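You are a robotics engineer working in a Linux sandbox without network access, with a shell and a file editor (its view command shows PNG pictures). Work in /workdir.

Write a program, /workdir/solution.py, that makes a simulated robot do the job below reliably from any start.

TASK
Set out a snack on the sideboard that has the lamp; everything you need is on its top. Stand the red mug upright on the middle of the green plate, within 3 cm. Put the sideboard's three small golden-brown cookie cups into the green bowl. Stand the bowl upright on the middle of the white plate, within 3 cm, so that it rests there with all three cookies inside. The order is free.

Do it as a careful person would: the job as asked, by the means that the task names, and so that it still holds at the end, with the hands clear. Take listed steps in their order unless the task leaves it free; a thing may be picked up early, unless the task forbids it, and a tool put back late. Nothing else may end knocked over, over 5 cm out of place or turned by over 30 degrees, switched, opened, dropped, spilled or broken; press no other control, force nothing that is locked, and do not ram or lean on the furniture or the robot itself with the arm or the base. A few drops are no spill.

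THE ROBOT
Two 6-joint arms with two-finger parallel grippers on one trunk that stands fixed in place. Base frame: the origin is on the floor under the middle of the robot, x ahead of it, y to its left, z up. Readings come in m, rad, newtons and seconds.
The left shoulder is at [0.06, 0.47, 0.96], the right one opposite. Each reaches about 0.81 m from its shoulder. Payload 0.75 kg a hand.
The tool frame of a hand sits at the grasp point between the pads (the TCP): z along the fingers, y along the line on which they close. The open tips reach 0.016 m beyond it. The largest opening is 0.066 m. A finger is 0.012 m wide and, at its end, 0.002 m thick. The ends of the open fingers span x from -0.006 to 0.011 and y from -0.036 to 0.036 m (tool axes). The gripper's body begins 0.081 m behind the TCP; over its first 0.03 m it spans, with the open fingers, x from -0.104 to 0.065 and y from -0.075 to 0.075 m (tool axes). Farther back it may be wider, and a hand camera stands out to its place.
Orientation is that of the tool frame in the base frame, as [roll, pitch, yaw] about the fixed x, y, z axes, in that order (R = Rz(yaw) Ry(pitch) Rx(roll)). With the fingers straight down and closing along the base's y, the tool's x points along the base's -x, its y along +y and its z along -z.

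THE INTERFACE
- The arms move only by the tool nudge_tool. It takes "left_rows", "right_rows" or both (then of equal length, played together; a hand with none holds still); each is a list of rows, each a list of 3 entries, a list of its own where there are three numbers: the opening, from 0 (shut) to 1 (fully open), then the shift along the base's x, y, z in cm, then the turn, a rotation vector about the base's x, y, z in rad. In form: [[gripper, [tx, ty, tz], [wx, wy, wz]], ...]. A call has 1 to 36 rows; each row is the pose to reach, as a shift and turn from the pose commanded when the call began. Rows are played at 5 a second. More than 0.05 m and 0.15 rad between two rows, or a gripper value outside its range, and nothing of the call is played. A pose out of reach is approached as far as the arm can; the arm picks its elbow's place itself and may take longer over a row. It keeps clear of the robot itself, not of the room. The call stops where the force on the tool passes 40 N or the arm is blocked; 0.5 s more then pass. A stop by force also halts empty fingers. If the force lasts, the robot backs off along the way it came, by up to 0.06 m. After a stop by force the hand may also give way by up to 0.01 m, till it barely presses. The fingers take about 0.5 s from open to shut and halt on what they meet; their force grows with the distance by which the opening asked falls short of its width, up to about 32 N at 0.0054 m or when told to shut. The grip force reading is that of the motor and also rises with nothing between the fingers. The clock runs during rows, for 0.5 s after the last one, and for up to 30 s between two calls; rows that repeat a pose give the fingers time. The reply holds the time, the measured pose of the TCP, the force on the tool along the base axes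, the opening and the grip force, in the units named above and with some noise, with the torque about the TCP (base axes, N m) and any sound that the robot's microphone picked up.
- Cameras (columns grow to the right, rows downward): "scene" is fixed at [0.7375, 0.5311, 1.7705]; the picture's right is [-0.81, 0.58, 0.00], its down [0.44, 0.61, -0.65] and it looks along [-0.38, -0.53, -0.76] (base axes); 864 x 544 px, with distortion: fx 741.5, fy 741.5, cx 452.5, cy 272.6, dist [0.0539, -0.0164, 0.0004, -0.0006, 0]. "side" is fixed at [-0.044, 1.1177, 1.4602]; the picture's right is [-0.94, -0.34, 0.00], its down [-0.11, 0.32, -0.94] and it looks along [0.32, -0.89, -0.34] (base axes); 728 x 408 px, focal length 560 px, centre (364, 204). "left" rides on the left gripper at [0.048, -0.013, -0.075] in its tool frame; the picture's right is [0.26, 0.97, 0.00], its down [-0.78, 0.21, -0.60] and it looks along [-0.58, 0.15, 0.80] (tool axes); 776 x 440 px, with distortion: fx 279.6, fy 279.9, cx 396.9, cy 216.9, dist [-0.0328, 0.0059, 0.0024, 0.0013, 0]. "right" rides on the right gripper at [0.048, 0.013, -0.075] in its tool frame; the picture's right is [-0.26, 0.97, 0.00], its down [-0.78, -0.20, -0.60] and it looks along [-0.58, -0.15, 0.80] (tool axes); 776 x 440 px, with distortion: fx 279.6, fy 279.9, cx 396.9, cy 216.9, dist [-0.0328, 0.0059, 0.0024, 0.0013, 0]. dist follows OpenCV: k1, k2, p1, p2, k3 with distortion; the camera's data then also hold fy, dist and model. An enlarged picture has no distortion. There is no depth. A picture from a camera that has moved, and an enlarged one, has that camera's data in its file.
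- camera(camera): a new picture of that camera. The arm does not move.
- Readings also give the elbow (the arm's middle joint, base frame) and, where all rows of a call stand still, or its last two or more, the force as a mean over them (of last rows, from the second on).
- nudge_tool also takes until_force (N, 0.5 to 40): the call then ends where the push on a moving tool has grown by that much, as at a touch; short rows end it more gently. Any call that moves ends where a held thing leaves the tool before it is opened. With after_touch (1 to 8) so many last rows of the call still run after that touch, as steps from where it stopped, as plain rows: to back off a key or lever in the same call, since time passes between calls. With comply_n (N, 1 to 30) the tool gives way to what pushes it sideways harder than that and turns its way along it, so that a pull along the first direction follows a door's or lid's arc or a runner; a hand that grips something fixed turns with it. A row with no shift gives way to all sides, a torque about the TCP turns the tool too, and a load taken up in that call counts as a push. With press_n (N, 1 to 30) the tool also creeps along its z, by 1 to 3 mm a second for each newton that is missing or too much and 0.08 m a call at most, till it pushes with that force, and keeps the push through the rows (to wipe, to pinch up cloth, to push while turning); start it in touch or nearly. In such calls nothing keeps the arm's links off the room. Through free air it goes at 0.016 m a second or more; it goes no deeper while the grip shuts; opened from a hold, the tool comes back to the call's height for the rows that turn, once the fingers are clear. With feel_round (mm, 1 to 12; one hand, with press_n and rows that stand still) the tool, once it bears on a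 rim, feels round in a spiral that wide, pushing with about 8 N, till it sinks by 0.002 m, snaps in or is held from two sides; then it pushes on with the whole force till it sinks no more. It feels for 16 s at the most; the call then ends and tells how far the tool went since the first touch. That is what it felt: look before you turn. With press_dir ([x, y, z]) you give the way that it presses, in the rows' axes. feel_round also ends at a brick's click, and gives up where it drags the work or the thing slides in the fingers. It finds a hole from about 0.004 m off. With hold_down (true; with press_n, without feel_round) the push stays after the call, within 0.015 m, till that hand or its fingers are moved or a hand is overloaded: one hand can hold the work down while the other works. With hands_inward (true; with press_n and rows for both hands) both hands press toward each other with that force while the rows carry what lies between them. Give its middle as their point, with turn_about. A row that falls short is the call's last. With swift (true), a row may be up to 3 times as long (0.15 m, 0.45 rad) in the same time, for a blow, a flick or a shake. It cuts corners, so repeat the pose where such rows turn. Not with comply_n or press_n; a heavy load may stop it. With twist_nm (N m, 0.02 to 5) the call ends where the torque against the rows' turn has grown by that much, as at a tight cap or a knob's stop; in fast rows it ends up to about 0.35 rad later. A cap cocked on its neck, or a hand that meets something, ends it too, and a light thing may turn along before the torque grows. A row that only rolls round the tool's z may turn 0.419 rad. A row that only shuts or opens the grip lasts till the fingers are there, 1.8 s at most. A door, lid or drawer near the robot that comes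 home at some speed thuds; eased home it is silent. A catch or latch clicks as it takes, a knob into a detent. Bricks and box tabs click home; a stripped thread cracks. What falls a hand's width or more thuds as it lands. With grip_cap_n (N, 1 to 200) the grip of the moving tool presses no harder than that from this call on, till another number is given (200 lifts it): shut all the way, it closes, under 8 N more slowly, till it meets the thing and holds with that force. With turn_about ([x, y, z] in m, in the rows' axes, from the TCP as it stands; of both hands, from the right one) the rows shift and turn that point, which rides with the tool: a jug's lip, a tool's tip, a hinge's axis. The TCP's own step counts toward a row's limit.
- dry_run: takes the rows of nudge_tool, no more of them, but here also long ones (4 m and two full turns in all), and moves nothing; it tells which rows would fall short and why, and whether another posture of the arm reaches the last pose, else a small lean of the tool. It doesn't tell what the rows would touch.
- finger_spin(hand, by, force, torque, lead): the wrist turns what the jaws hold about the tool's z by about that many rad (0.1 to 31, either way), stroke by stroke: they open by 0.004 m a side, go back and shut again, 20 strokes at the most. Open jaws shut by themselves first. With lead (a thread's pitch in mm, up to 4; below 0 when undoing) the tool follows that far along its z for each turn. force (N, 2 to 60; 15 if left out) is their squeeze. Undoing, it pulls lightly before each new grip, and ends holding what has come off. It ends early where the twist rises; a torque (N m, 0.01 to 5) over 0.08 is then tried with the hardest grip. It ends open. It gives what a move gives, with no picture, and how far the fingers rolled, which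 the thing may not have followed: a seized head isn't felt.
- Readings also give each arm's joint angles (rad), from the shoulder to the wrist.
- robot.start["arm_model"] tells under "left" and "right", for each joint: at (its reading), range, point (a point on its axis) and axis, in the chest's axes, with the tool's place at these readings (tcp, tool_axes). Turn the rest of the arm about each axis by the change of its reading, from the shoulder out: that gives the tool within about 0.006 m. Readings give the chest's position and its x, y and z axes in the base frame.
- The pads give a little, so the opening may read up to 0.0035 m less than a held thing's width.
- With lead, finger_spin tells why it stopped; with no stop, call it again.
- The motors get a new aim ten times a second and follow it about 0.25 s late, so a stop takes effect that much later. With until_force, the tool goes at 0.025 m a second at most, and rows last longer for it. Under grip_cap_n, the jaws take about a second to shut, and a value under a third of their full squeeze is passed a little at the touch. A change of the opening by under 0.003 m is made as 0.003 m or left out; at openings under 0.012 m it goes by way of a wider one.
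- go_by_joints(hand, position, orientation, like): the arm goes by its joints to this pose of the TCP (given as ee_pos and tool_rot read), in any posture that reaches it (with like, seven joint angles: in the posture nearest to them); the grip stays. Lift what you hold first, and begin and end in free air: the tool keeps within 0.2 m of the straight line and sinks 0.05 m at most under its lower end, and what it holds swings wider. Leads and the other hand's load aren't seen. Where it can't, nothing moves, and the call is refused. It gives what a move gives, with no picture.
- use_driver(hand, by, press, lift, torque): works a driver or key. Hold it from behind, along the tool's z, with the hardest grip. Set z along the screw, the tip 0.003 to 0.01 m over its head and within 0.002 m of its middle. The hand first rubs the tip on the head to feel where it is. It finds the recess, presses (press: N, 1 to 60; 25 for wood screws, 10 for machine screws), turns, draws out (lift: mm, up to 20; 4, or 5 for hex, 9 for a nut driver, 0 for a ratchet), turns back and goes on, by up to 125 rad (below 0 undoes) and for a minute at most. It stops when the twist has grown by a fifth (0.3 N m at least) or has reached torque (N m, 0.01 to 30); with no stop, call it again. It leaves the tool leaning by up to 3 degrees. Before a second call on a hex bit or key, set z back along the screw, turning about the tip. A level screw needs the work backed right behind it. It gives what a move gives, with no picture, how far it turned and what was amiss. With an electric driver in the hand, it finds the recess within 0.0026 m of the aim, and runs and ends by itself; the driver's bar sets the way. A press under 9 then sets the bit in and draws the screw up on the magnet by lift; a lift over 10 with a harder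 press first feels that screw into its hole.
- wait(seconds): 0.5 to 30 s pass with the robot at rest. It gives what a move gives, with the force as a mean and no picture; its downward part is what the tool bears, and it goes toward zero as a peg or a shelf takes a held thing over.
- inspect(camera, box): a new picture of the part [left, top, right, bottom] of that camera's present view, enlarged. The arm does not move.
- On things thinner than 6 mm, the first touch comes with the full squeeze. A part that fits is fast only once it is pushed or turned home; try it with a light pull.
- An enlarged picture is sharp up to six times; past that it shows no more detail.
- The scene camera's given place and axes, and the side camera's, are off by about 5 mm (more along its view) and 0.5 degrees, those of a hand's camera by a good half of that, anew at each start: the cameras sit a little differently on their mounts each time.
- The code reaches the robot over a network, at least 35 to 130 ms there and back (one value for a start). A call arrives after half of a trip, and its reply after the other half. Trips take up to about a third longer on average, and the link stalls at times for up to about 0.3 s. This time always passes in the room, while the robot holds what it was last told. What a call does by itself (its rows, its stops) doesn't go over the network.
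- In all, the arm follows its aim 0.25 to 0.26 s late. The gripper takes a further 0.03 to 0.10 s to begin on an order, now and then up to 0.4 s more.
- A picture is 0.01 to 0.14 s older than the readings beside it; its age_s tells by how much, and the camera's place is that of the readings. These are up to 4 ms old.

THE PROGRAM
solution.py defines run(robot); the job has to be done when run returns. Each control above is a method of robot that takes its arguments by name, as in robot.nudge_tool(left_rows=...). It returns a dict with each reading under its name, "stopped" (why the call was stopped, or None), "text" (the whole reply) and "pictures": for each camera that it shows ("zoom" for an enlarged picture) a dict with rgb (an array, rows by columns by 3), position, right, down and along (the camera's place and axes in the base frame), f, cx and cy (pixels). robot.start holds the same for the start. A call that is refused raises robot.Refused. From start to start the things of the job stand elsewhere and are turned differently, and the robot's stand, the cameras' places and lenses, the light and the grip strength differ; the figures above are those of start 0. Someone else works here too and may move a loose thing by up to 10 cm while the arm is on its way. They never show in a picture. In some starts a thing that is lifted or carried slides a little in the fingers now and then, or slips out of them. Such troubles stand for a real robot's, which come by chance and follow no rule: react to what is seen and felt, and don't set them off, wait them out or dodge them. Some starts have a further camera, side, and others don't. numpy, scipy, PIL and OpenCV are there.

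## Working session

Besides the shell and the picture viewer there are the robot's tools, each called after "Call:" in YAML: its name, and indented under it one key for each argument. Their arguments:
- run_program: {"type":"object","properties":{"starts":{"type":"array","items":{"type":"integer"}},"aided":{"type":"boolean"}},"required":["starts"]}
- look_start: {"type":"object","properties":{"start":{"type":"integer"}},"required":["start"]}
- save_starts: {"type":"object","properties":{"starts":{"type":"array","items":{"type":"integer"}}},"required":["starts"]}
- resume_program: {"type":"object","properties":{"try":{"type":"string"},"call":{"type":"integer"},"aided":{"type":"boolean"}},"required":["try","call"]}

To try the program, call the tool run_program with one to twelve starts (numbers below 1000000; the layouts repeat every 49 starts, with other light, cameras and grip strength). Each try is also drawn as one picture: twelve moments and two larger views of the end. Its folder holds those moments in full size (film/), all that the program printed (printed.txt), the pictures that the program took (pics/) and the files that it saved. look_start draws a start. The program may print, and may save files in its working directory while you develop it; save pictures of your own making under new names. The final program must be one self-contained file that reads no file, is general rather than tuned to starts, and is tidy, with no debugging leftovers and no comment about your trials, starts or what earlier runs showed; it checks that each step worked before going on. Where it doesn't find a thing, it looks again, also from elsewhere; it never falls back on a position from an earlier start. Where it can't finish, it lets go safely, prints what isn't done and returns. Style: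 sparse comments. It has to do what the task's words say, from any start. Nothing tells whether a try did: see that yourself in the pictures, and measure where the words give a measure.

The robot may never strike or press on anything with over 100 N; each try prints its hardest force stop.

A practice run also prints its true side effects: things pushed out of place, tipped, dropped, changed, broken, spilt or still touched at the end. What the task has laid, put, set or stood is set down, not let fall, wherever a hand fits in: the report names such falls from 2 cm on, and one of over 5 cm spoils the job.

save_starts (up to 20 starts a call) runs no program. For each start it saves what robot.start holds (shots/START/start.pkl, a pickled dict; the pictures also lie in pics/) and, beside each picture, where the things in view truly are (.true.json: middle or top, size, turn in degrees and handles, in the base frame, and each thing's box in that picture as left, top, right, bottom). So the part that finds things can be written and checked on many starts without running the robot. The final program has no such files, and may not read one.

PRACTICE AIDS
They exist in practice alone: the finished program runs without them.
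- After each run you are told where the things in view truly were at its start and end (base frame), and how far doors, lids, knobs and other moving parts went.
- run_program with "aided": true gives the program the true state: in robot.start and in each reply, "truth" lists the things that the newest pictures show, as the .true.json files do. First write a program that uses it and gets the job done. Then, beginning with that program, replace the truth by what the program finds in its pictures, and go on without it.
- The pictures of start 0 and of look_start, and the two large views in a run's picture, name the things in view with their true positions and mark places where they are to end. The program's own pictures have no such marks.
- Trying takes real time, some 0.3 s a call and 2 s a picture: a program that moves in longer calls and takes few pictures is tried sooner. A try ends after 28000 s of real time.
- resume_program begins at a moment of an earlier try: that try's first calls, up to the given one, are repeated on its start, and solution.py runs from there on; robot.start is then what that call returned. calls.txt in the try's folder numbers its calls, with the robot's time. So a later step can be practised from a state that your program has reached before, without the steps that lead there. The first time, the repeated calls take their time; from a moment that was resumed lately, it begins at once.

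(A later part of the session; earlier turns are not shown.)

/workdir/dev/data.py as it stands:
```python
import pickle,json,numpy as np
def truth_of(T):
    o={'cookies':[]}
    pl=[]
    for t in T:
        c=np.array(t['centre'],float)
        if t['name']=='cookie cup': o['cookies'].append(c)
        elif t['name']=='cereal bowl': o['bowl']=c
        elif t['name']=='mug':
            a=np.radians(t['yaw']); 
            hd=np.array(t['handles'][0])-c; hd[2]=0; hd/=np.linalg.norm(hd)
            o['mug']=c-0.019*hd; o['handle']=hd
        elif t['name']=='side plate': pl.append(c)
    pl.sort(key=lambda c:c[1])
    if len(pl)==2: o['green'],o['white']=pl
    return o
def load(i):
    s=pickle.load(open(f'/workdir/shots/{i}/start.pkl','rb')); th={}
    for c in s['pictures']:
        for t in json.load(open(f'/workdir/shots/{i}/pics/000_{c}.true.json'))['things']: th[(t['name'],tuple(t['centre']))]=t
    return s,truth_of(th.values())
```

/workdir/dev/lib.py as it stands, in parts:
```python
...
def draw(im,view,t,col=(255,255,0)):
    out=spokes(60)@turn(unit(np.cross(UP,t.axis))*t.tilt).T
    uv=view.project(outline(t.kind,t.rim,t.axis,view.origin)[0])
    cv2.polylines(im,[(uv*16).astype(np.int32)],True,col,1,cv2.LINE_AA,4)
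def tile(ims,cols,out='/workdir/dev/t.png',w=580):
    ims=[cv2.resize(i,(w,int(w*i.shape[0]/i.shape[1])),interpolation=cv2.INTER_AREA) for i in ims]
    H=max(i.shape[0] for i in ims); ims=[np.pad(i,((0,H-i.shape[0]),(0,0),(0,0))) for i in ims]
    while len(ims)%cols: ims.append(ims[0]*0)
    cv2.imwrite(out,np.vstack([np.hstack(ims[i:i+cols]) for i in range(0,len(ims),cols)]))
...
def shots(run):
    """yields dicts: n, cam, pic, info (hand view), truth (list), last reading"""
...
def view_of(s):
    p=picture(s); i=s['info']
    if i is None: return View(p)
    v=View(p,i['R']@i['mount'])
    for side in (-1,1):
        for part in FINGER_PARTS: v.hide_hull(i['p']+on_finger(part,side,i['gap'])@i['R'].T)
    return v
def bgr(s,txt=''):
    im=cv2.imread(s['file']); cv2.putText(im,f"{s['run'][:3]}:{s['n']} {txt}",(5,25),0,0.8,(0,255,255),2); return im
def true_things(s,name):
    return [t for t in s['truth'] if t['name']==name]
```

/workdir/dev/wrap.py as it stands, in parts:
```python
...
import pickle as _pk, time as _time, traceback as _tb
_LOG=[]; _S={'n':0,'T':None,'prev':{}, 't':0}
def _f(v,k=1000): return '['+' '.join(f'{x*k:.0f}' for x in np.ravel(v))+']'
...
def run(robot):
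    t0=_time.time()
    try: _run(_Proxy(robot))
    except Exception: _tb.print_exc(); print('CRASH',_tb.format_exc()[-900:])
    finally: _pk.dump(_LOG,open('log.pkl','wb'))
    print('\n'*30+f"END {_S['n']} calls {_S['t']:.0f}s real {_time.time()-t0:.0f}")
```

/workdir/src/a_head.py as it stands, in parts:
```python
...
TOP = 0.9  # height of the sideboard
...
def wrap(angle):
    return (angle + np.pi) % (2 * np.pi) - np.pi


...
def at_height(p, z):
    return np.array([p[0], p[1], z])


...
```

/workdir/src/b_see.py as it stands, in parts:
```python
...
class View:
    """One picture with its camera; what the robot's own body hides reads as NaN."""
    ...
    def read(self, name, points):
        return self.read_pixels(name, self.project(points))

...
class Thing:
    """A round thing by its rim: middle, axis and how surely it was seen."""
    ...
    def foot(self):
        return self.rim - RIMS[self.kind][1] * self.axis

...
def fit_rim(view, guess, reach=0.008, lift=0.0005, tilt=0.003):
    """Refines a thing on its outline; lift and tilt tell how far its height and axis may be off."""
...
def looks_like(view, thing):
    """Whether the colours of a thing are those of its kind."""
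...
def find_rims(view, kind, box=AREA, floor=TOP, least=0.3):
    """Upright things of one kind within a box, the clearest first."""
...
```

Call:
run_program:
  starts: [2,3,4]
  aided: true

```text
start 2: the program ran to its end; ended at 223 s after 156 calls; force stops 0; side effects: none; picture: runs/008_start2/film.png
truly, at the start (base frame, m): mug middle [0.351, -0.195, 0.947], turned -90.0 degrees; side plate middle [0.551, -0.153, 0.91], turned 89.0 degrees; cookie cup middle [0.292, 0.172, 0.92], turned 138.0 degrees; cereal bowl middle [0.353, 0.041, 0.934], turned 92.0 degrees; cookie cup middle [0.401, 0.197, 0.921], turned -79.0 degrees; cookie cup middle [0.328, 0.359, 0.92], turned 36.0 degrees; side plate middle [0.56, 0.07, 0.911], turned -90.0 degrees; lamp knob middle [0.349, 0.564, 0.985], turned to 90.0 degrees (shut 0.0, open 90.0); table lamp cord middle [0.597, 0.178, 0.913]; right sideboard drawer middle [0.472, 0.016, 0.761], slid to 0.0 (shut 0.0, open 0.34)
truly, at the end (base frame, m): mug middle [0.563, -0.158, 0.954], turned -88.0 degrees; side plate middle [0.551, -0.153, 0.91], turned 89.0 degrees; cookie cup middle [0.593, 0.095, 0.947], turned -115.0 degrees; cereal bowl middle [0.575, 0.07, 0.941], turned 155.0 degrees; cookie cup middle [0.558, 0.068, 0.936], turned -35.0 degrees; cookie cup middle [0.597, 0.049, 0.947], turned 23.0 degrees; side plate middle [0.559, 0.07, 0.911], turned -90.0 degrees; lamp knob middle [0.349, 0.564, 0.985], turned to 90.0 degrees (shut 0.0, open 90.0); table lamp middle [0.349, 0.652, 1.075], turned -90.0 degrees; table lamp cord middle [0.597, 0.178, 0.913]
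truly, parts that move: lamp knob turns from 0 (shut) to 90 (open) degrees: 90 at the start, 90 to 90 on the way, 90 at the end; right sideboard drawer slides from 0 (shut) to 340 (open) mm: 0 at the start, 0 to 0 on the way, 0 at the end; wide sideboard drawer slides from 0 (shut) to 340 (open) mm: 0 at the start, 0 to 0 on the way, 0 at the end
 g8.6
  122 lower [943 8] True at[518 111 952]
  123 grip (0.42,) g27.7 f0.0 at[516 112 948]
   124 178s l mv[502 123 1000] e[3 -2 2] F[-1 1 -9] g27.7
  handle None
   125 180s l mv[505 120 1040] e[-1 -0 2] F[-6 4 -8] g27.7
   126 185s l mv[267 312 1090] e[-3 0 8] F[11 -7 6] g27.7
  128 confirm green[564 -152] g0.80 -> green[563 -150 919] tr1.00 tl1 e[12 3 0]/0
  129 confirm white[569 74] g1.00 -> white[569 74 920] tr0.72 tl1 e[10 4 0]/1
  130 confirm bowl[568 74] g1.00 -> bowl[584 76 974] tr0.99 tl1 e[9 6 -1]/1
  131 confirm mug[360 -175] g0.84 -> mug[362 -175 994] tr0.96 tl1 e[11 1 0]/0
131 SURVEY bias[22 5] green[563 -150 919] tr1.00 tl1 e[12 3 0]/0 | white[569 74 920] tr0.72 tl1 e[10 4 0]/1 | bowl[584 76 974] tr0.99 tl1 e[9 6 -1]/1 | mug[362 -175 994] tr0.96 tl1 e[11 1 0]/0
   132 192s r mv[313 -171 1059] e[0 -0 -2] F[-8 -11 -6] g29.0
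  133 look mug[355 -181 989] tr0.80 tl3 e[4 -5 -5]/0 mt0.83
   134 194s r mv[319 -164 1015] e[-1 1 -2] F[2 0 7] g29.0
  135 look mug[358 -181 987] tr0.84 tl2 e[7 -5 -7]/0 mt0.83
   136 197s r mv[334 -152 974] e[1 -1 -2] F[1 2 6] g29.0
  137 grip (0,) g6.3 f31.8 at[334 -153 971]
      ~138 mug [360 -192 989] tilt 5 d39
   138 200s r mv[334 -153 1010] e[2 -0 3] F[1 1 -12] g5.6
      ~139 mug [564 -155 984] tilt 7 d207
   139 203s r mv[547 -111 1010] e[0 0 -2] F[-23 -17 -12] g5.3
  141 confirm green[563 -150] g1.00 -> green[561 -154 919] tr0.89 tl1 e[10 -1 0]/0
      ~142 mug [564 -161 975] tilt 5 d10
   142 205s r mv[546 -115 997] e[2 -1 2] F[-20 -14 -9] g5.3
      ~143 mug [560 -159 959] tilt 4 d17
   143 206s r mv[546 -115 985] e[-2 0 -2] F[14 10 3] g5.3
  147 lower [967 8] True at[543 -114 979]
  148 grip (0.42,) g27.4 f0.0 at[543 -114 979]
   149 214s r mv[529 -124 1031] e[2 1 -7] F[-1 -1 -9] g27.4
  handle [-0.13052619 -0.99144486  0.        ]
   150 215s r mv[530 -123 1040] e[-0 0 0] F[-0 -2 -9] g27.4
   151 220s r mv[267 -313 1090] e[-2 -2 8] F[11 7 7] g27.4
  153 confirm green[560 -156] g0.77 -> green[561 -154 919] tr0.86 tl1 e[10 -1 0]/0
  154 confirm white[569 74] g0.72 -> white[567 70 920] tr0.59 tl1 e[8 0 0]/1
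  155 confirm bowl[584 76] g0.99 -> bowl[583 72 974] tr0.99 tl1 e[8 2 -1]/1
  156 confirm mug[570 -130] g0.79 -> mug[573 -138 1000] tr0.93 tl0 e[10 1 -1]/0
156 SURVEY bias[20 2] green[561 -154 919] tr0.86 tl1 e[10 -1 0]/0 | white[567 70 920] tr0.59 tl1 e[8 0 0]/1 | bowl[583 72 974] tr0.99 tl1 e[8 2 -1]/1 | mug[573 -138 1000] tr0.93 tl0 e[10 1 -1]/0






























END 156 calls 220s real 378

start 3: the program ran to its end; ended at 218 s after 153 calls; force stops 0; side effects: none; picture: runs/008_start3/film.png
truly, at the start (base frame, m): mug middle [0.376, -0.187, 0.947], turned -90.0 degrees; side plate middle [0.55, -0.135, 0.91], turned -90.0 degrees; cookie cup middle [0.342, 0.184, 0.92], turned -77.0 degrees; cereal bowl middle [0.335, 0.013, 0.934], turned 61.0 degrees; cookie cup middle [0.39, 0.288, 0.921], turned 36.0 degrees; cookie cup middle [0.346, 0.377, 0.92], turned 26.0 degrees; side plate middle [0.56, 0.07, 0.911], turned -90.0 degrees; table lamp cord middle [0.597, 0.178, 0.913]; lamp knob middle [0.349, 0.564, 0.985], turned to 90.0 degrees (shut 0.0, open 90.0)
truly, at the end (base frame, m): mug middle [0.556, -0.145, 0.954], turned -98.0 degrees; side plate middle [0.55, -0.135, 0.91], turned -90.0 degrees; cookie cup middle [0.576, 0.093, 0.936], turned -123.0 degrees; cereal bowl middle [0.574, 0.074, 0.941], turned 34.0 degrees; cookie cup middle [0.558, 0.05, 0.944], turned -58.0 degrees; cookie cup middle [0.603, 0.06, 0.949], turned 28.0 degrees; side plate middle [0.559, 0.07, 0.911], turned -90.0 degrees; table lamp middle [0.349, 0.652, 1.075], turned -90.0 degrees; table lamp cord middle [0.597, 0.178, 0.913]
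truly, parts that move: lamp knob turns from 0 (shut) to 90 (open) degrees: 90 at the start, 90 to 90 on the way, 90 at the end; right sideboard drawer slides from 0 (shut) to 340 (open) mm: 0 at the start, 0 to 0 on the way, 0 at the end
6
      ~117 cookie cup [603 60 949] tilt 6 d10
  117 grip (0.42,) g27.4 f0.1 at[510 120 957]
   118 173s l mv[497 131 1009] e[2 -2 1] F[-1 0 -9] g27.4
  handle None
   119 174s l mv[499 128 1040] e[1 1 1] F[-2 1 -9] g27.4
   120 179s l mv[267 312 1090] e[-2 1 6] F[11 -6 6] g27.4
  122 confirm green[552 -132] g0.90 -> green[552 -129 919] tr0.89 tl1 e[2 6 0]/0
  123 confirm white[561 76] g1.00 -> white[561 74 920] tr0.74 tl0 e[2 4 0]/1
  124 confirm bowl[562 74] g1.00 -> bowl[576 78 974] tr0.95 tl1 e[2 4 -1]/1
  125 confirm mug[380 -160] g0.91 -> mug[379 -166 994] tr1.00 tl1 e[3 2 0]/0
125 SURVEY bias[7 10] green[552 -129 919] tr0.89 tl1 e[2 6 0]/0 | white[561 74 920] tr0.74 tl0 e[2 4 0]/1 | bowl[576 78 974] tr0.95 tl1 e[2 4 -1]/1 | mug[379 -166 994] tr1.00 tl1 e[3 2 0]/0
   126 186s r mv[330 -161 1059] e[2 2 -2] F[-7 -9 -5] g29.0
  127 look mug[365 -171 996] tr0.71 tl3 e[-11 -3 2]/0 mt0.76
   128 189s r mv[329 -154 1022] e[-5 -0 -4] F[1 0 6] g29.0
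  129 look mug[367 -177 992] tr0.71 tl4 e[-9 -9 -2]/0 mt0.76
   130 191s r mv[331 -160 1018] e[1 0 1] F[8 10 3] g29.0
  131 look mug[369 -175 991] tr0.80 tl4 e[-7 -7 -3]/0 mt0.76
   132 194s r mv[345 -147 978] e[1 -1 -1] F[-1 1 5] g29.0
  133 grip (0,) g6.4 f32.8 at[346 -148 977]
      ~134 mug [380 -186 997] tilt 7 d46
   134 196s r mv[346 -148 1016] e[4 2 7] F[4 5 -6] g6.2
      ~135 mug [554 -142 989] tilt 7 d180
   135 199s r mv[534 -98 1016] e[0 -0 -1] F[-19 -14 -10] g6.2
  137 confirm green[552 -129] g0.89 -> green[552 -131 919] tr0.77 tl1 e[2 4 0]/0
      ~138 mug [553 -146 976] tilt 7 d14
   138 201s r mv[534 -101 1003] e[0 -2 -1] F[2 2 3] g6.2
      ~139 mug [554 -143 968] tilt 7 d9
   139 202s r mv[534 -101 991] e[1 1 3] F[20 16 2] g6.2
  145 lower [973 8] True at[533 -100 984]
  146 grip (0.42,) g28.2 f0.5 at[533 -101 982]
   147 210s r mv[518 -111 1034] e[2 2 1] F[2 -1 -8] g28.2
  handle None
   148 214s r mv[267 -313 1090] e[-1 -6 7] F[7 8 6] g28.2
  150 confirm green[552 -132] g0.75 -> green[552 -131 919] tr0.75 tl1 e[2 4 0]/0
  151 confirm white[560 72] g0.71 -> white[561 72 920] tr0.74 tl0 e[2 2 0]/1
  152 confirm bowl[576 78] g0.95 -> bowl[575 76 974] tr0.94 tl1 e[1 2 -1]/1
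  153 confirm mug[560 -130] g0.97 -> mug[561 -126 1000] tr0.98 tl0 e[2 1 -1]/0
153 SURVEY bias[7 8] green[552 -131 919] tr0.75 tl1 e[2 4 0]/0 | white[561 72 920] tr0.74 tl0 e[2 2 0]/1 | bowl[575 76 974] tr0.94 tl1 e[1 2 -1]/1 | mug[561 -126 1000] tr0.98 tl0 e[2 1 -1]/0






























END 153 calls 214s real 337

start 4: the program ran to its end; ended at 276 s after 193 calls; force stops 0; side effects: none; picture: runs/008_start4/film.png
truly, at the start (base frame, m): mug middle [0.388, -0.242, 0.947], turned -90.0 degrees; side plate middle [0.6, -0.185, 0.91], turned -90.0 degrees; cookie cup middle [0.354, 0.127, 0.92], turned -32.0 degrees; cereal bowl middle [0.389, -0.004, 0.934], turned -179.0 degrees; cookie cup middle [0.464, 0.163, 0.921], turned -104.0 degrees; cookie cup middle [0.396, 0.333, 0.92], turned 71.0 degrees; side plate middle [0.61, 0.02, 0.911], turned -90.0 degrees; lamp knob middle [0.399, 0.514, 0.985], turned to 90.0 degrees (shut 0.0, open 90.0)
truly, at the end (base frame, m): mug middle [0.388, -0.242, 0.947], turned -90.0 degrees; side plate middle [0.6, -0.185, 0.91], turned -90.0 degrees; cookie cup middle [0.455, 0.116, 0.928], turned 1.0 degrees; cereal bowl middle [0.472, 0.109, 0.934], turned -143.0 degrees; cookie cup middle [0.487, 0.084, 0.939], turned -125.0 degrees; cookie cup middle [0.495, 0.13, 0.941], turned 121.0 degrees; side plate middle [0.61, 0.02, 0.911], turned -90.0 degrees; table lamp cord middle [0.647, 0.128, 0.913]; right sideboard drawer middle [0.522, -0.034, 0.761], slid to 0.0 (shut 0.0, open 0.34); lamp knob middle [0.399, 0.514, 0.985], turned to 90.0 degrees (shut 0.0, open 90.0)
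truly, parts that move: lamp knob turns from 0 (shut) to 90 (open) degrees: 90 at the start, 90 to 90 on the way, 90 at the end; right sideboard drawer slides from 0 (shut) to 340 (open) mm: 0 at the start, 0 to 0 on the way, 0 at the end; wide sideboard drawer slides from 0 (shut) to 340 (open) mm: 0 at the start, 0 to 0 on the way, 0 at the end
l mv[378 113 1040] e[4 -2 2] F[0 -0 -8] g28.6
   159 222s l mv[267 313 1090] e[0 2 5] F[10 -8 5] g28.6
  161 confirm green[596 -188] g0.74 -> green[599 -188 919] tr1.00 tl1 e[-1 -3 0]/0
  162 confirm white[612 21] g0.92 -> white[612 21 920] tr0.93 tl2 e[2 1 0]/1
  163 confirm bowl[465 118] g0.95 -> None
  164 confirm bowl[480 120] g0.61 -> None
  165 confirm bowl[604 0] g0.39 -> None
  166 confirm bowl[552 -36] g0.36 -> None
  167 confirm mug[385 -225] g0.84 -> mug[384 -225 994] tr0.84 tl1 e[-4 -2 0]/0
   168 230s l mv[300 200 1110] e[-1 -2 -0] F[-8 11 -11] g65.7
  169 confirm bowl[465 118] g0.95 -> bowl[462 124 968] tr0.62 tl0 e[-10 15 -0]/0
  169 confirm cookie[620 112] g0.52 -> None
  169 confirm cookie[740 -212] g0.51 -> None
169 SURVEY bias[-17 -5] green[599 -188 919] tr1.00 tl1 e[-1 -3 0]/0 | white[612 21 920] tr0.93 tl2 e[2 1 0]/1 | mug[384 -225 994] tr0.84 tl1 e[-4 -2 0]/0 | bowl[462 124 968] tr0.62 tl0 e[-10 15 -0]/0
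   171 241s l mv[359 118 1040] e[-0 -2 -1] F[-7 15 -6] g28.6
   172 242s l mv[359 118 1030] e[1 3 -4] F[9 -16 5] g28.6
  173 look bowl[465 118 967] tr0.97 tl2 e[-7 9 -1]/0 mt0.91
   174 244s l mv[380 113 990] e[-0 1 -2] F[-1 -2 6] g28.6
trouble: the bowl is not where it was
   176 246s l mv[380 114 1040] e[3 -1 4] F[-0 -0 -9] g28.6
   177 253s l mv[267 313 1090] e[-3 -0 5] F[9 -8 5] g28.6
  179 confirm green[596 -188] g0.75 -> green[599 -188 919] tr1.00 tl1 e[-1 -3 0]/0
  180 confirm white[612 21] g0.93 -> white[612 21 920] tr0.93 tl2 e[2 1 0]/1
  181 confirm bowl[465 118] g0.97 -> None
  182 confirm bowl[480 120] g0.61 -> None
  183 confirm bowl[604 0] g0.38 -> None
  184 confirm bowl[552 -36] g0.36 -> None
  185 confirm mug[384 -225] g0.84 -> mug[384 -225 994] tr0.84 tl0 e[-4 -2 0]/0
   186 261s l mv[300 200 1110] e[1 -1 -3] F[-9 11 -11] g65.7
  187 confirm bowl[465 118] g0.97 -> bowl[461 125 968] tr0.63 tl1 e[-11 16 -0]/0
  187 confirm cookie[740 -212] g0.52 -> None
  187 confirm cookie[620 112] g0.52 -> None
187 SURVEY bias[-17 -5] green[599 -188 919] tr1.00 tl1 e[-1 -3 0]/0 | white[612 21 920] tr0.93 tl2 e[2 1 0]/1 | mug[384 -225 994] tr0.84 tl0 e[-4 -2 0]/0 | bowl[461 125 968] tr0.63 tl1 e[-11 16 -0]/0
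   189 273s l mv[359 118 1040] e[-0 -1 -1] F[-8 15 -7] g28.6
   190 274s l mv[359 118 1030] e[-1 2 -1] F[3 -7 6] g28.6
  191 look bowl[465 117 967] tr0.97 tl2 e[-7 8 -1]/0 mt0.91
   192 276s l mv[380 113 990] e[-1 2 -2] F[2 -4 6] g28.6
trouble: the bowl is not where it was






























END 193 calls 276s real 688
```

```bash
cd /workdir; grep -v '^$' runs/008_start4/printed.txt | grep -v ' mv\[' | grep -v 'confirm' | cut -c1-150 | head -75
python3 - <<'E'
s=open('/workdir/dev/wrap.py').read()
s=s.replace("_LOG=[];","""import builtins as _b
_OUT=open('log.txt','w')
def print(*a,**k):
    _b.print(*a,file=_OUT,flush=True)
    if a and not str(a[0]).startswith(' ') and 'SURVEY' not in str(a[0]): _b.print(f"@{_S['n']}",*[str(x)[:400] for x in a])
_LOG=[];""").replace("print('\\n'*30+f","print(f")
open('/workdir/dev/wrap.py','w').write(s)
E
```

```text
11 SURVEY bias[0 0] green[616 -183 919] tr1.00 tl1 e[16 2 0]/0 | bowl[405 5 968] tr0.99 tl0 e[16 9 -0]/0 | mug[402 -219 994] tr0.84 tl0 e[14 4 0]/0 | 
  14 look cookie[353 134 922] tr1.00 tl0 e[-1 7 -10]/0 mt0.91
  16 look cookie[355 134 920] tr1.00 tl0 e[1 7 -12]/0 mt0.91
  18 grip (0,) g43.3 f3.7 at[358 133 926]
      ~19 cookie cup [355 128 1025] tilt 1 d105
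      ~20 cookie cup [376 28 1015] tilt 0 d103
  21 look bowl[390 5 969] tr0.79 tl2 e[1 9 1]/0 mt0.91
  place ang -3.14 swing 0.00 crowd 0.00
      ~22 cookie cup [381 6 1014] tilt 0 d23
      ~23 cookie cup [383 9 966] tilt 1 d48
      ~24 cookie cup [380 10 946] tilt 1 d20
  28 lower [943 4] False at[383 15 939]
      ~29 cookie cup [379 8 928] tilt 0 d6
  29 grip (0.88,) g58.0 f0.1 at[382 14 938]
  33 look bowl[387 9 967] tr1.01 tl1 e[-2 13 -1]/0 mt0.91
  33 content 137 filled 1
  36 look cookie[462 168 924] tr1.00 tl0 e[-2 5 -9]/0 mt0.91
  38 look cookie[463 169 924] tr1.00 tl0 e[-1 6 -9]/0 mt0.91
  40 grip (0,) g43.3 f4.1 at[467 169 925]
      ~41 cookie cup [470 160 1026] tilt 1 d105
      ~42 cookie cup [359 35 1019] tilt 0 d97
  43 look bowl[388 8 967] tr0.99 tl0 e[-1 12 -1]/0 mt0.91
  place ang -0.80 swing -0.75 crowd 0.02
      ~44 cookie cup [380 -38 1014] tilt 14 d76
      ~45 cookie cup [382 -35 976] tilt 11 d38
      ~46 cookie cup [380 -40 964] tilt 10 d13
      ~49 cookie cup [380 -41 953] tilt 10 d6
  51 lower [950 4] False at[384 -33 949]
      ~52 cookie cup [387 -35 939] tilt 27 d12
  52 grip (0.88,) g57.8 f0.0 at[384 -33 949]
  56 look bowl[388 8 967] tr1.03 tl1 e[-2 13 -1]/0 mt0.91
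  56 content 285 filled 2
  59 look cookie[393 335 921] tr1.00 tl0 e[-3 2 -11]/0 mt0.91
  61 look cookie[396 337 917] tr0.98 tl0 e[-0 4 -15]/0 mt0.91
  63 grip (0,) g43.0 f2.9 at[397 339 921]
      ~64 cookie cup [400 334 1025] tilt 1 d105
      ~65 cookie cup [360 35 1022] tilt 0 d99
  66 look bowl[389 6 966] tr0.97 tl1 e[-1 11 -2]/0 mt0.91
  place ang 1.00 swing 1.00 crowd 0.14
      ~67 cookie cup [421 1 1016] tilt 16 d70
      ~68 cookie cup [422 4 981] tilt 12 d35
      ~69 cookie cup [422 1 970] tilt 12 d11
  74 lower [952 4] False at[426 8 952]
      ~75 cookie cup [422 -4 941] tilt 4 d11
  75 grip (0.88,) g58.0 f0.0 at[426 8 951]
  79 look bowl[388 8 967] tr1.01 tl1 e[-2 13 -1]/0 mt0.91
  79 content 387 filled 3
93 SURVEY bias[-17 -5] green[599 -188 919] tr1.00 tl1 e[-1 -3 0]/0 | mug[384 -225 994] tr0.86 tl0 e[-4 -2 0]/0 | white[401 -32 920] tr0.92 tl2 e[-209 
  96 look bowl[388 2 970] tr1.02 tl2 e[-2 7 2]/0 mt0.91
  98 look bowl[391 1 970] tr1.02 tl2 e[1 6 2]/0 mt0.91
  100 grip (0,) g9.8 f32.0 at[404 67 949]
      ~101 cookie cup [384 6 963] tilt 3 d35
      ~101 cereal bowl [391 -10 970] tilt 3 d36
      ~101 cookie cup [385 -39 976] tilt 28 d34
      ~101 cookie cup [422 -10 978] tilt 5 d35
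      ~102 cookie cup [372 -32 963] tilt 4 d20
      ~102 cereal bowl [389 -39 970] tilt 4 d29
      ~102 cookie cup [405 -63 977] tilt 31 d31
      ~102 cookie cup [412 -17 976] tilt 4 d12
      ~105 cookie cup [408 38 965] tilt 3 d56
      ~105 cereal bowl [425 32 972] tilt 3 d80
      ~105 cookie cup [441 7 978] tilt 30 d38
      ~105 cookie cup [447 54 978] tilt 4 d79
      ~108 cookie cup [451 123 965] tilt 4 d70
      ~108 cereal bowl [467 116 972] tilt 4 d94
      ~108 cookie cup [484 92 979] tilt 30 d53
      ~108 cookie cup [490 138 979] tilt 5 d94
      ~111 cookie cup [450 126 954] tilt 4 d11
      ~111 cereal bowl [467 120 961] tilt 4 d12
      ~111 cookie cup [483 95 968] tilt 30 d11
      ~111 cookie cup [489 142 968] tilt 5 d12
      ~112 cookie cup [450 122 937] tilt 3 d17
      ~112 cereal bowl [467 115 943] tilt 3 d19
      ~112 cookie cup [483 91 950] tilt 30 d18
      ~112 cookie cup [490 137 950] tilt 4 d19
```

```bash
cd /workdir/dev; cat > t6.py <<'E'
from lib import *
S=shots('008_start4'); ims=[]
for s in S:
    if s['n'] in (160,163,169,173,175):
        v=view_of(s); im=bgr(s); c=np.array(true_things(s,'cereal bowl')[0]['centre'])
        F=find_rims(v,'bowl',np.array([c[:2]-0.04,c[:2]+0.04]),least=0.1)
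        for g in [Thing('bowl',at_height(c,0.968))]+F[:1]:
            f=fit_rim(v,g,lift=0.02,tilt=0.04); print(s['n'],g.trust,round(f.trust,2),looks_like(v,f),(f.rim-at_height(c,0.968))*1000); draw(im,v,f)
        ims.append(im)
tile(ims,3,w=620)
E
python3 t6.py
```

```text
160 1.0 0.97 True [ -6.1 -22.   35.2]
160 0.6029800176620483 0.98 True [ -5.4 -20.9  34.1]
163 1.0 0.96 True [ -1.  -17.3  29.8]
163 0.7070614099502563 0.96 True [ -0.6 -16.8  29.3]
169 1.0 0.62 True [-6.8 13.8 -3.4]
169 0.6669498590322641 0.59 False [-14.9  20.3  -0.2]
173 1.0 0.97 True [-6.8  8.4 -0.6]
173 0.8125 0.97 True [-6.8  8.6 -0.7]
175 1.0 1.0 False [-3.1  6.6 -3.8]
175 0.6396001577377319 1.0 False [-3.1  6.7 -3.8]
```

View /workdir/dev/t.png

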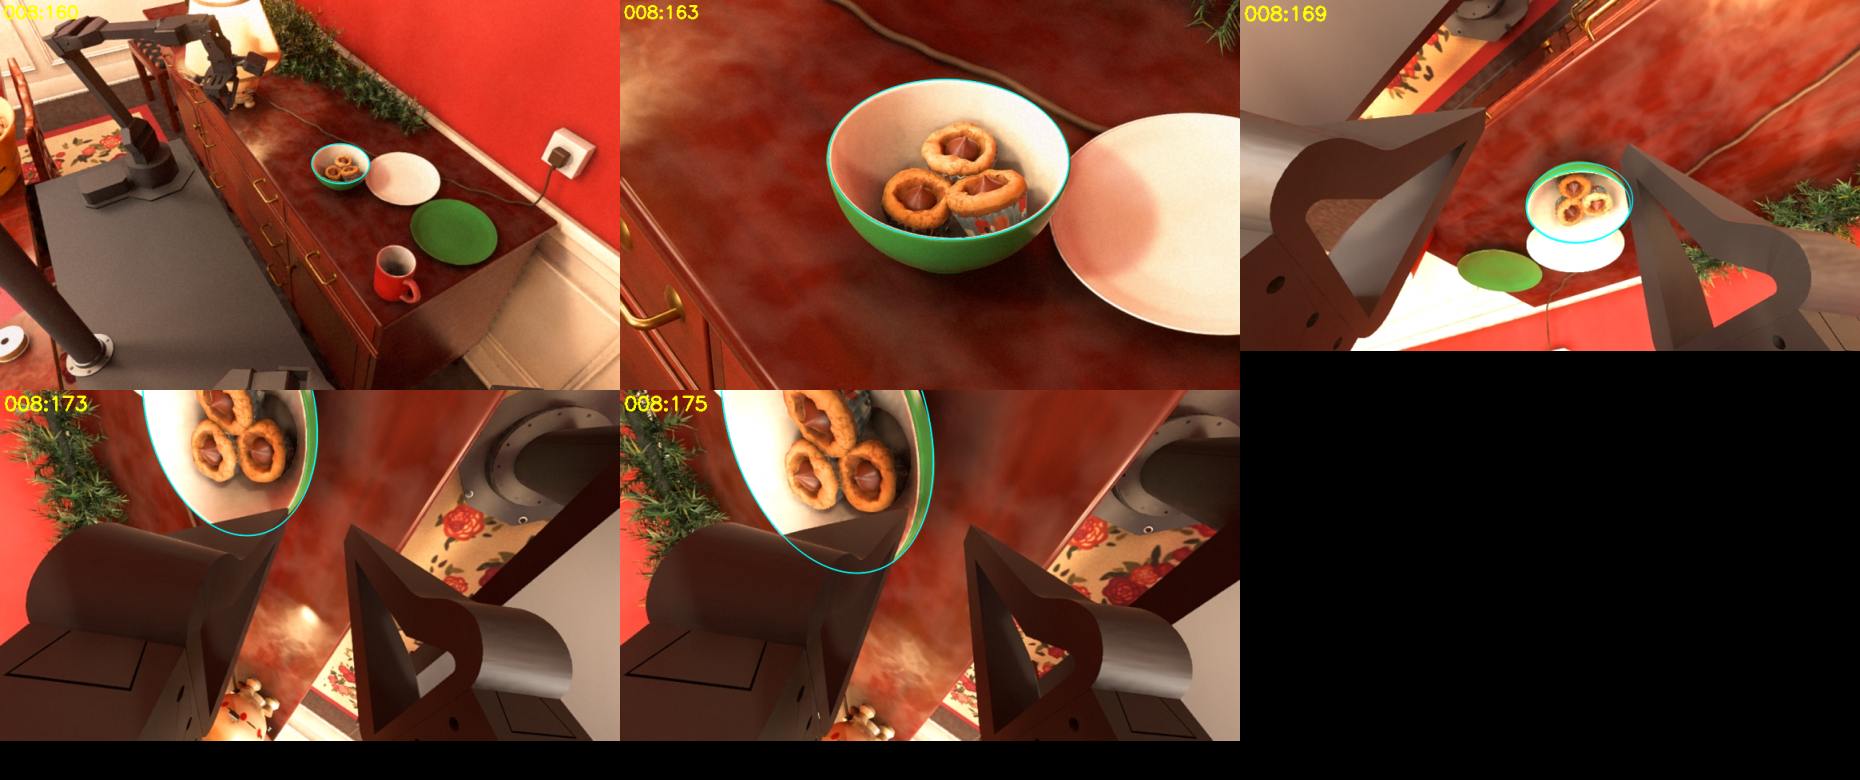

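```bash
cd /workdir; grep -E 'confirm|trouble' runs/008_start4/printed.txt | cut -c1-150 | head -42; cd dev; cat > t7.py <<'E'
from lib import *
E=[]
for i in range(40):
    s,T=load(i); v=View(s['pictures']['scene']); o=[]
    for k in ('green','white','bowl','mug'):
        F=find_rims(v,k,np.array([T[k][:2]-0.05,T[k][:2]+0.05]))
        f=fit_rim(v,F[0],lift=0.03,tilt=0.003) if F else None
        o.append((f.foot[2]-TOP)*1000 if f and f.trust>0.7 else np.nan)
    E.append(o)
E=np.array(E); print(np.nanmean(E,0),np.nanstd(E,0)); D=E-E[:,2:3]; print(np.nanmedian(D,0),np.nanstd(D,0)); print(np.sort(np.nanmedian(E,1)).round())
E
python3 t7.py
```

```text
  4 confirm green[616 -184] g0.78 -> green[616 -183 919] tr1.00 tl1 e[16 2 0]/0
  5 confirm white[636 32] g0.60 -> None
  6 confirm white[612 -184] g0.55 -> None
  7 confirm white[412 48] g0.37 -> None
  8 confirm bowl[404 8] g0.67 -> bowl[405 5 968] tr0.99 tl0 e[16 9 -0]/0
  9 confirm mug[400 -220] g0.50 -> mug[402 -219 994] tr0.84 tl0 e[14 4 0]/0
  11 confirm white[400 -32] g0.88 -> white[400 -30 920] tr0.92 tl2 e[-210 -50 0]/1
  11 confirm cookie[348 140] g0.99 -> cookie[349 138 924] tr1.00 tl0 e[-5 11 -8]/0
  11 confirm cookie[384 344] g0.96 -> cookie[385 344 924] tr0.98 tl0 e[-11 11 -8]/0
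  11 confirm cookie[452 176] g0.91 -> cookie[453 177 924] tr1.03 tl0 e[-11 14 -9]/0
  11 confirm cookie[740 -212] g0.51 -> None
  82 confirm green[596 -188] g0.76 -> green[599 -188 919] tr1.00 tl1 e[-1 -3 0]/0
  83 confirm white[400 -30] g0.92 -> None
  84 confirm white[620 28] g0.60 -> None
  85 confirm white[596 -188] g0.60 -> None
  86 confirm white[396 40] g0.36 -> None
  87 confirm bowl[388 8] g1.01 -> None
  88 confirm bowl[392 4] g0.46 -> None
  89 confirm bowl[604 0] g0.38 -> None
  90 confirm bowl[240 528] g0.33 -> None
  91 confirm mug[402 -219] g0.84 -> mug[384 -225 994] tr0.86 tl0 e[-4 -2 0]/0
  93 confirm white[400 -36] g0.91 -> white[401 -32 920] tr0.92 tl2 e[-209 -52 0]/1
  93 confirm bowl[384 12] g0.96 -> bowl[383 18 974] tr1.00 tl1 e[-7 23 6]/0
  93 confirm cookie[740 -212] g0.51 -> None
  104 confirm white[401 -32] g0.92 -> white[426 41 920] tr0.61 tl5 e[-184 21 0]/1
  107 confirm white[426 41] g0.61 -> white[471 125 920] tr0.59 tl3 e[-139 105 0]/1
  110 confirm white[471 125] g0.59 -> None
  124 confirm green[596 -188] g0.75 -> green[599 -188 919] tr1.00 tl1 e[-1 -3 0]/0
  125 confirm white[401 -32] g0.92 -> None
  126 confirm white[620 24] g0.56 -> white[612 21 920] tr0.92 tl2 e[2 1 0]/1
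  127 confirm bowl[471 125] g1.00 -> None
  128 confirm bowl[480 120] g0.61 -> None
  129 confirm bowl[604 0] g0.39 -> None
  130 confirm bowl[552 -36] g0.36 -> None
  131 confirm mug[384 -225] g0.86 -> mug[385 -225 994] tr0.86 tl0 e[-3 -2 0]/0
  133 confirm bowl[471 125] g1.00 -> bowl[462 124 968] tr0.63 tl1 e[-10 15 -0]/0
  133 confirm cookie[740 -212] g0.52 -> None
  133 confirm cookie[620 112] g0.52 -> None
trouble: the bowl is not where it was
  143 confirm green[596 -188] g0.75 -> green[599 -188 919] tr1.00 tl1 e[-1 -3 0]/0
  144 confirm white[612 21] g0.92 -> white[612 21 920] tr0.92 tl2 e[2 1 0]/1
  145 confirm bowl[465 118] g0.97 -> None
[19.4 18.1 26.3 -5.3] [8.2 8.1 8.8 6.9]
[ -6.8  -8.8   0.  -32.7] [2.8 3.6 0.  9.8]
[ 3.  9. 10. 10. 10. 11. 11. 12. 12. 13. 13. 13. 14. 15. 15. 16. 16. 16. 17. 18. 18. 19. 19. 19. 20. 20. 20. 21. 22. 22. 23. 23. 24. 29. 29. 30. 33. 35. 36. 37.]
```

```bash
cd /workdir; for s in 2 3; do grep -v '^$' runs/008_start$s/printed.txt | grep -v 'cookie cup' | awk '/content .* filled 3/{f=1} f{print}' | grep -v SURVEY | cut -c1-130 | head -32; done; grep -h -E 'look cookie|grip \(0,\)|content' runs/008_start[23]/printed.txt | cut -c1-90
```

```text
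  93 content 379 filled 3
   94 142s l mv[267 312 1090] e[-2 1 6] F[9 -8 6] g65.7
  96 confirm green[564 -152] g0.80 -> green[563 -150 919] tr1.00 tl1 e[12 3 0]/0
  97 confirm white[568 76] g0.95 -> white[569 74 920] tr1.00 tl1 e[9 4 0]/1
  98 confirm bowl[349 40] g1.03 -> None
  99 confirm bowl[364 44] g0.48 -> None
  100 confirm bowl[592 32] g0.38 -> None
  101 confirm bowl[572 -24] g0.38 -> None
  102 confirm mug[360 -175] g0.84 -> mug[362 -175 994] tr0.96 tl1 e[11 1 0]/0
   103 150s l mv[300 200 1110] e[1 -1 -1] F[-10 11 -11] g65.7
  104 confirm bowl[340 44] g0.98 -> bowl[339 43 968] tr1.00 tl0 e[-14 4 -0]/0
   105 155s l mv[365 142 1040] e[-2 2 -4] F[2 -1 6] g28.7
   106 156s l mv[365 142 1030] e[1 0 -2] F[10 -8 6] g28.7
  107 look bowl[348 45 966] tr1.04 tl1 e[-5 6 -2]/0 mt0.86
   108 159s l mv[370 127 988] e[-0 1 1] F[2 -1 7] g28.7
  109 look bowl[348 44 964] tr1.02 tl1 e[-5 5 -4]/0 mt0.86
   110 161s l mv[366 109 948] e[-1 -1 -1] F[4 -1 7] g28.7
  111 grip (0,) g8.6 f31.7 at[364 108 947]
      ~112 cereal bowl [358 36 978] tilt 1 d44
   112 164s l mv[364 108 986] e[5 -3 5] F[0 0 -14] g8.6
      ~113 cereal bowl [572 77 970] tilt 1 d218
   113 168s l mv[518 116 986] e[-3 1 -3] F[-20 14 -10] g8.6
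  115 confirm white[569 74] g1.00 -> white[568 74 920] tr0.84 tl1 e[8 4 0]/1
      ~116 cereal bowl [572 79 956] tilt 1 d15
   116 170s l mv[517 116 973] e[-2 2 -3] F[2 -2 4] g8.6
      ~117 cereal bowl [572 73 948] tilt 0 d10
   117 171s l mv[517 116 961] e[-2 -3 0] F[4 -2 4] g8.6
  122 lower [943 8] True at[518 111 952]
  123 grip (0.42,) g27.7 f0.0 at[516 112 948]
   124 178s l mv[502 123 1000] e[3 -2 2] F[-1 1 -9] g27.7
  handle None
   125 180s l mv[505 120 1040] e[-1 -0 2] F[-6 4 -8] g27.7
  78 content 392 filled 3
   79 116s l mv[267 312 1090] e[-2 2 6] F[9 -8 6] g65.8
  81 confirm green[556 -128] g0.99 -> green[555 -126 919] tr1.00 tl1 e[5 9 0]/0
  82 confirm white[564 76] g1.00 -> white[564 77 920] tr1.00 tl0 e[4 7 0]/1
  83 confirm bowl[344 20] g0.74 -> bowl[342 20 968] tr1.00 tl0 e[5 7 -0]/0
  84 confirm mug[385 -155] g0.96 -> mug[382 -163 994] tr1.00 tl1 e[6 5 0]/0
   85 127s l mv[243 44 1040] e[-1 -2 -4] F[-3 16 -7] g28.8
   86 129s l mv[243 44 1030] e[-2 2 -3] F[2 -10 6] g28.8
  87 look bowl[338 8 980] tr0.62 tl2 e[1 -5 12]/0 mt0.92
   88 130s l mv[255 28 1002] e[1 -1 -1] F[-5 15 -2] g28.8
trouble: the bowl is not where it was
   90 132s l mv[256 28 1040] e[2 -2 3] F[-1 0 -9] g28.8
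   91 139s l mv[267 312 1090] e[-3 3 3] F[5 -5 -1] g28.8
  93 confirm green[552 -128] g0.99 -> green[552 -127 919] tr1.00 tl1 e[2 8 0]/0
  94 confirm white[560 76] g1.00 -> white[561 76 920] tr1.00 tl0 e[1 6 0]/1
  95 confirm bowl[340 20] g0.89 -> bowl[340 19 968] tr1.00 tl1 e[3 6 -0]/0
  96 confirm mug[380 -155] g0.99 -> mug[379 -164 994] tr0.98 tl1 e[3 4 0]/0
   97 150s l mv[240 44 1040] e[0 -0 -6] F[-3 16 -7] g28.8
   98 151s l mv[240 44 1030] e[-1 2 -3] F[1 -1 6] g28.8
  99 look bowl[334 4 982] tr0.65 tl3 e[-3 -9 14]/0 mt0.92
   100 152s l mv[251 25 1005] e[-0 -1 0] F[-5 16 -3] g28.8
  101 look bowl[334 -0 981] tr0.58 tl1 e[-3 -13 13]/0 mt0.92
   102 155s l mv[268 17 965] e[0 2 -2] F[0 -1 5] g28.8
  103 grip (0,) g9.8 f32.9 at[267 20 960]
      ~104 cereal bowl [339 7 980] tilt 3 d45
   104 157s l mv[267 20 999] e[2 -4 5] F[0 -0 -13] g9.8
      ~105 cereal bowl [572 84 977] tilt 6 d245
   105 161s l mv[511 123 999] e[1 3 -5] F[-20 14 -11] g9.8
  107 confirm white[561 76] g1.00 -> white[562 74 920] tr0.71 tl1 e[2 4 0]/1
      ~108 cereal bowl [569 79 964] tilt 5 d14
   108 163s l mv[511 121 986] e[-2 1 -5] F[3 -2 4] g9.8
      ~109 cereal bowl [570 78 957] tilt 6 d7
  14 look cookie[404 198 923] tr1.00 tl0 e[3 1 -10]/0 mt0.86
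  16 look cookie[404 199 922] tr1.00 tl0 e[3 2 -11]/0 mt0.86
  18 grip (0,) g42.2 f4.1 at[406 199 926]
  33 content 138 filled 1
  36 look cookie[331 361 921] tr0.88 tl0 e[3 2 -11]/0 mt0.86
  38 look cookie[332 363 917] tr0.92 tl0 e[4 4 -15]/0 mt0.86
  40 grip (0,) g42.6 f4.3 at[334 362 921]
  55 content 268 filled 2
  73 look cookie[296 174 921] tr1.00 tl0 e[4 2 -11]/0 mt0.86
  75 look cookie[297 173 917] tr1.00 tl0 e[5 1 -15]/0 mt0.86
  77 grip (0,) g41.6 f5.8 at[297 171 921]
  93 content 379 filled 3
  111 grip (0,) g8.6 f31.7 at[364 108 947]
  137 grip (0,) g6.3 f31.8 at[334 -153 971]
  10 look cookie[351 188 923] tr1.00 tl0 e[9 4 -9]/0 mt0.92
  12 look cookie[347 187 921] tr1.00 tl0 e[5 3 -11]/0 mt0.92
  14 grip (0,) g44.2 f4.5 at[348 184 926]
  31 content 139 filled 1
  34 look cookie[396 295 926] tr1.00 tl0 e[6 7 -7]/0 mt0.92
  36 look cookie[392 293 926] tr1.00 tl0 e[2 5 -7]/0 mt0.92
  38 grip (0,) g45.3 f4.0 at[394 291 928]
  55 content 298 filled 2
  58 look cookie[351 386 921] tr0.98 tl0 e[5 9 -11]/0 mt0.92
  60 look cookie[348 383 919] tr0.96 tl0 e[2 6 -13]/0 mt0.92
  62 grip (0,) g41.8 f4.1 at[351 382 922]
  78 content 392 filled 3
  103 grip (0,) g9.8 f32.9 at[267 20 960]
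  133 grip (0,) g6.4 f32.8 at[346 -148 977]
```

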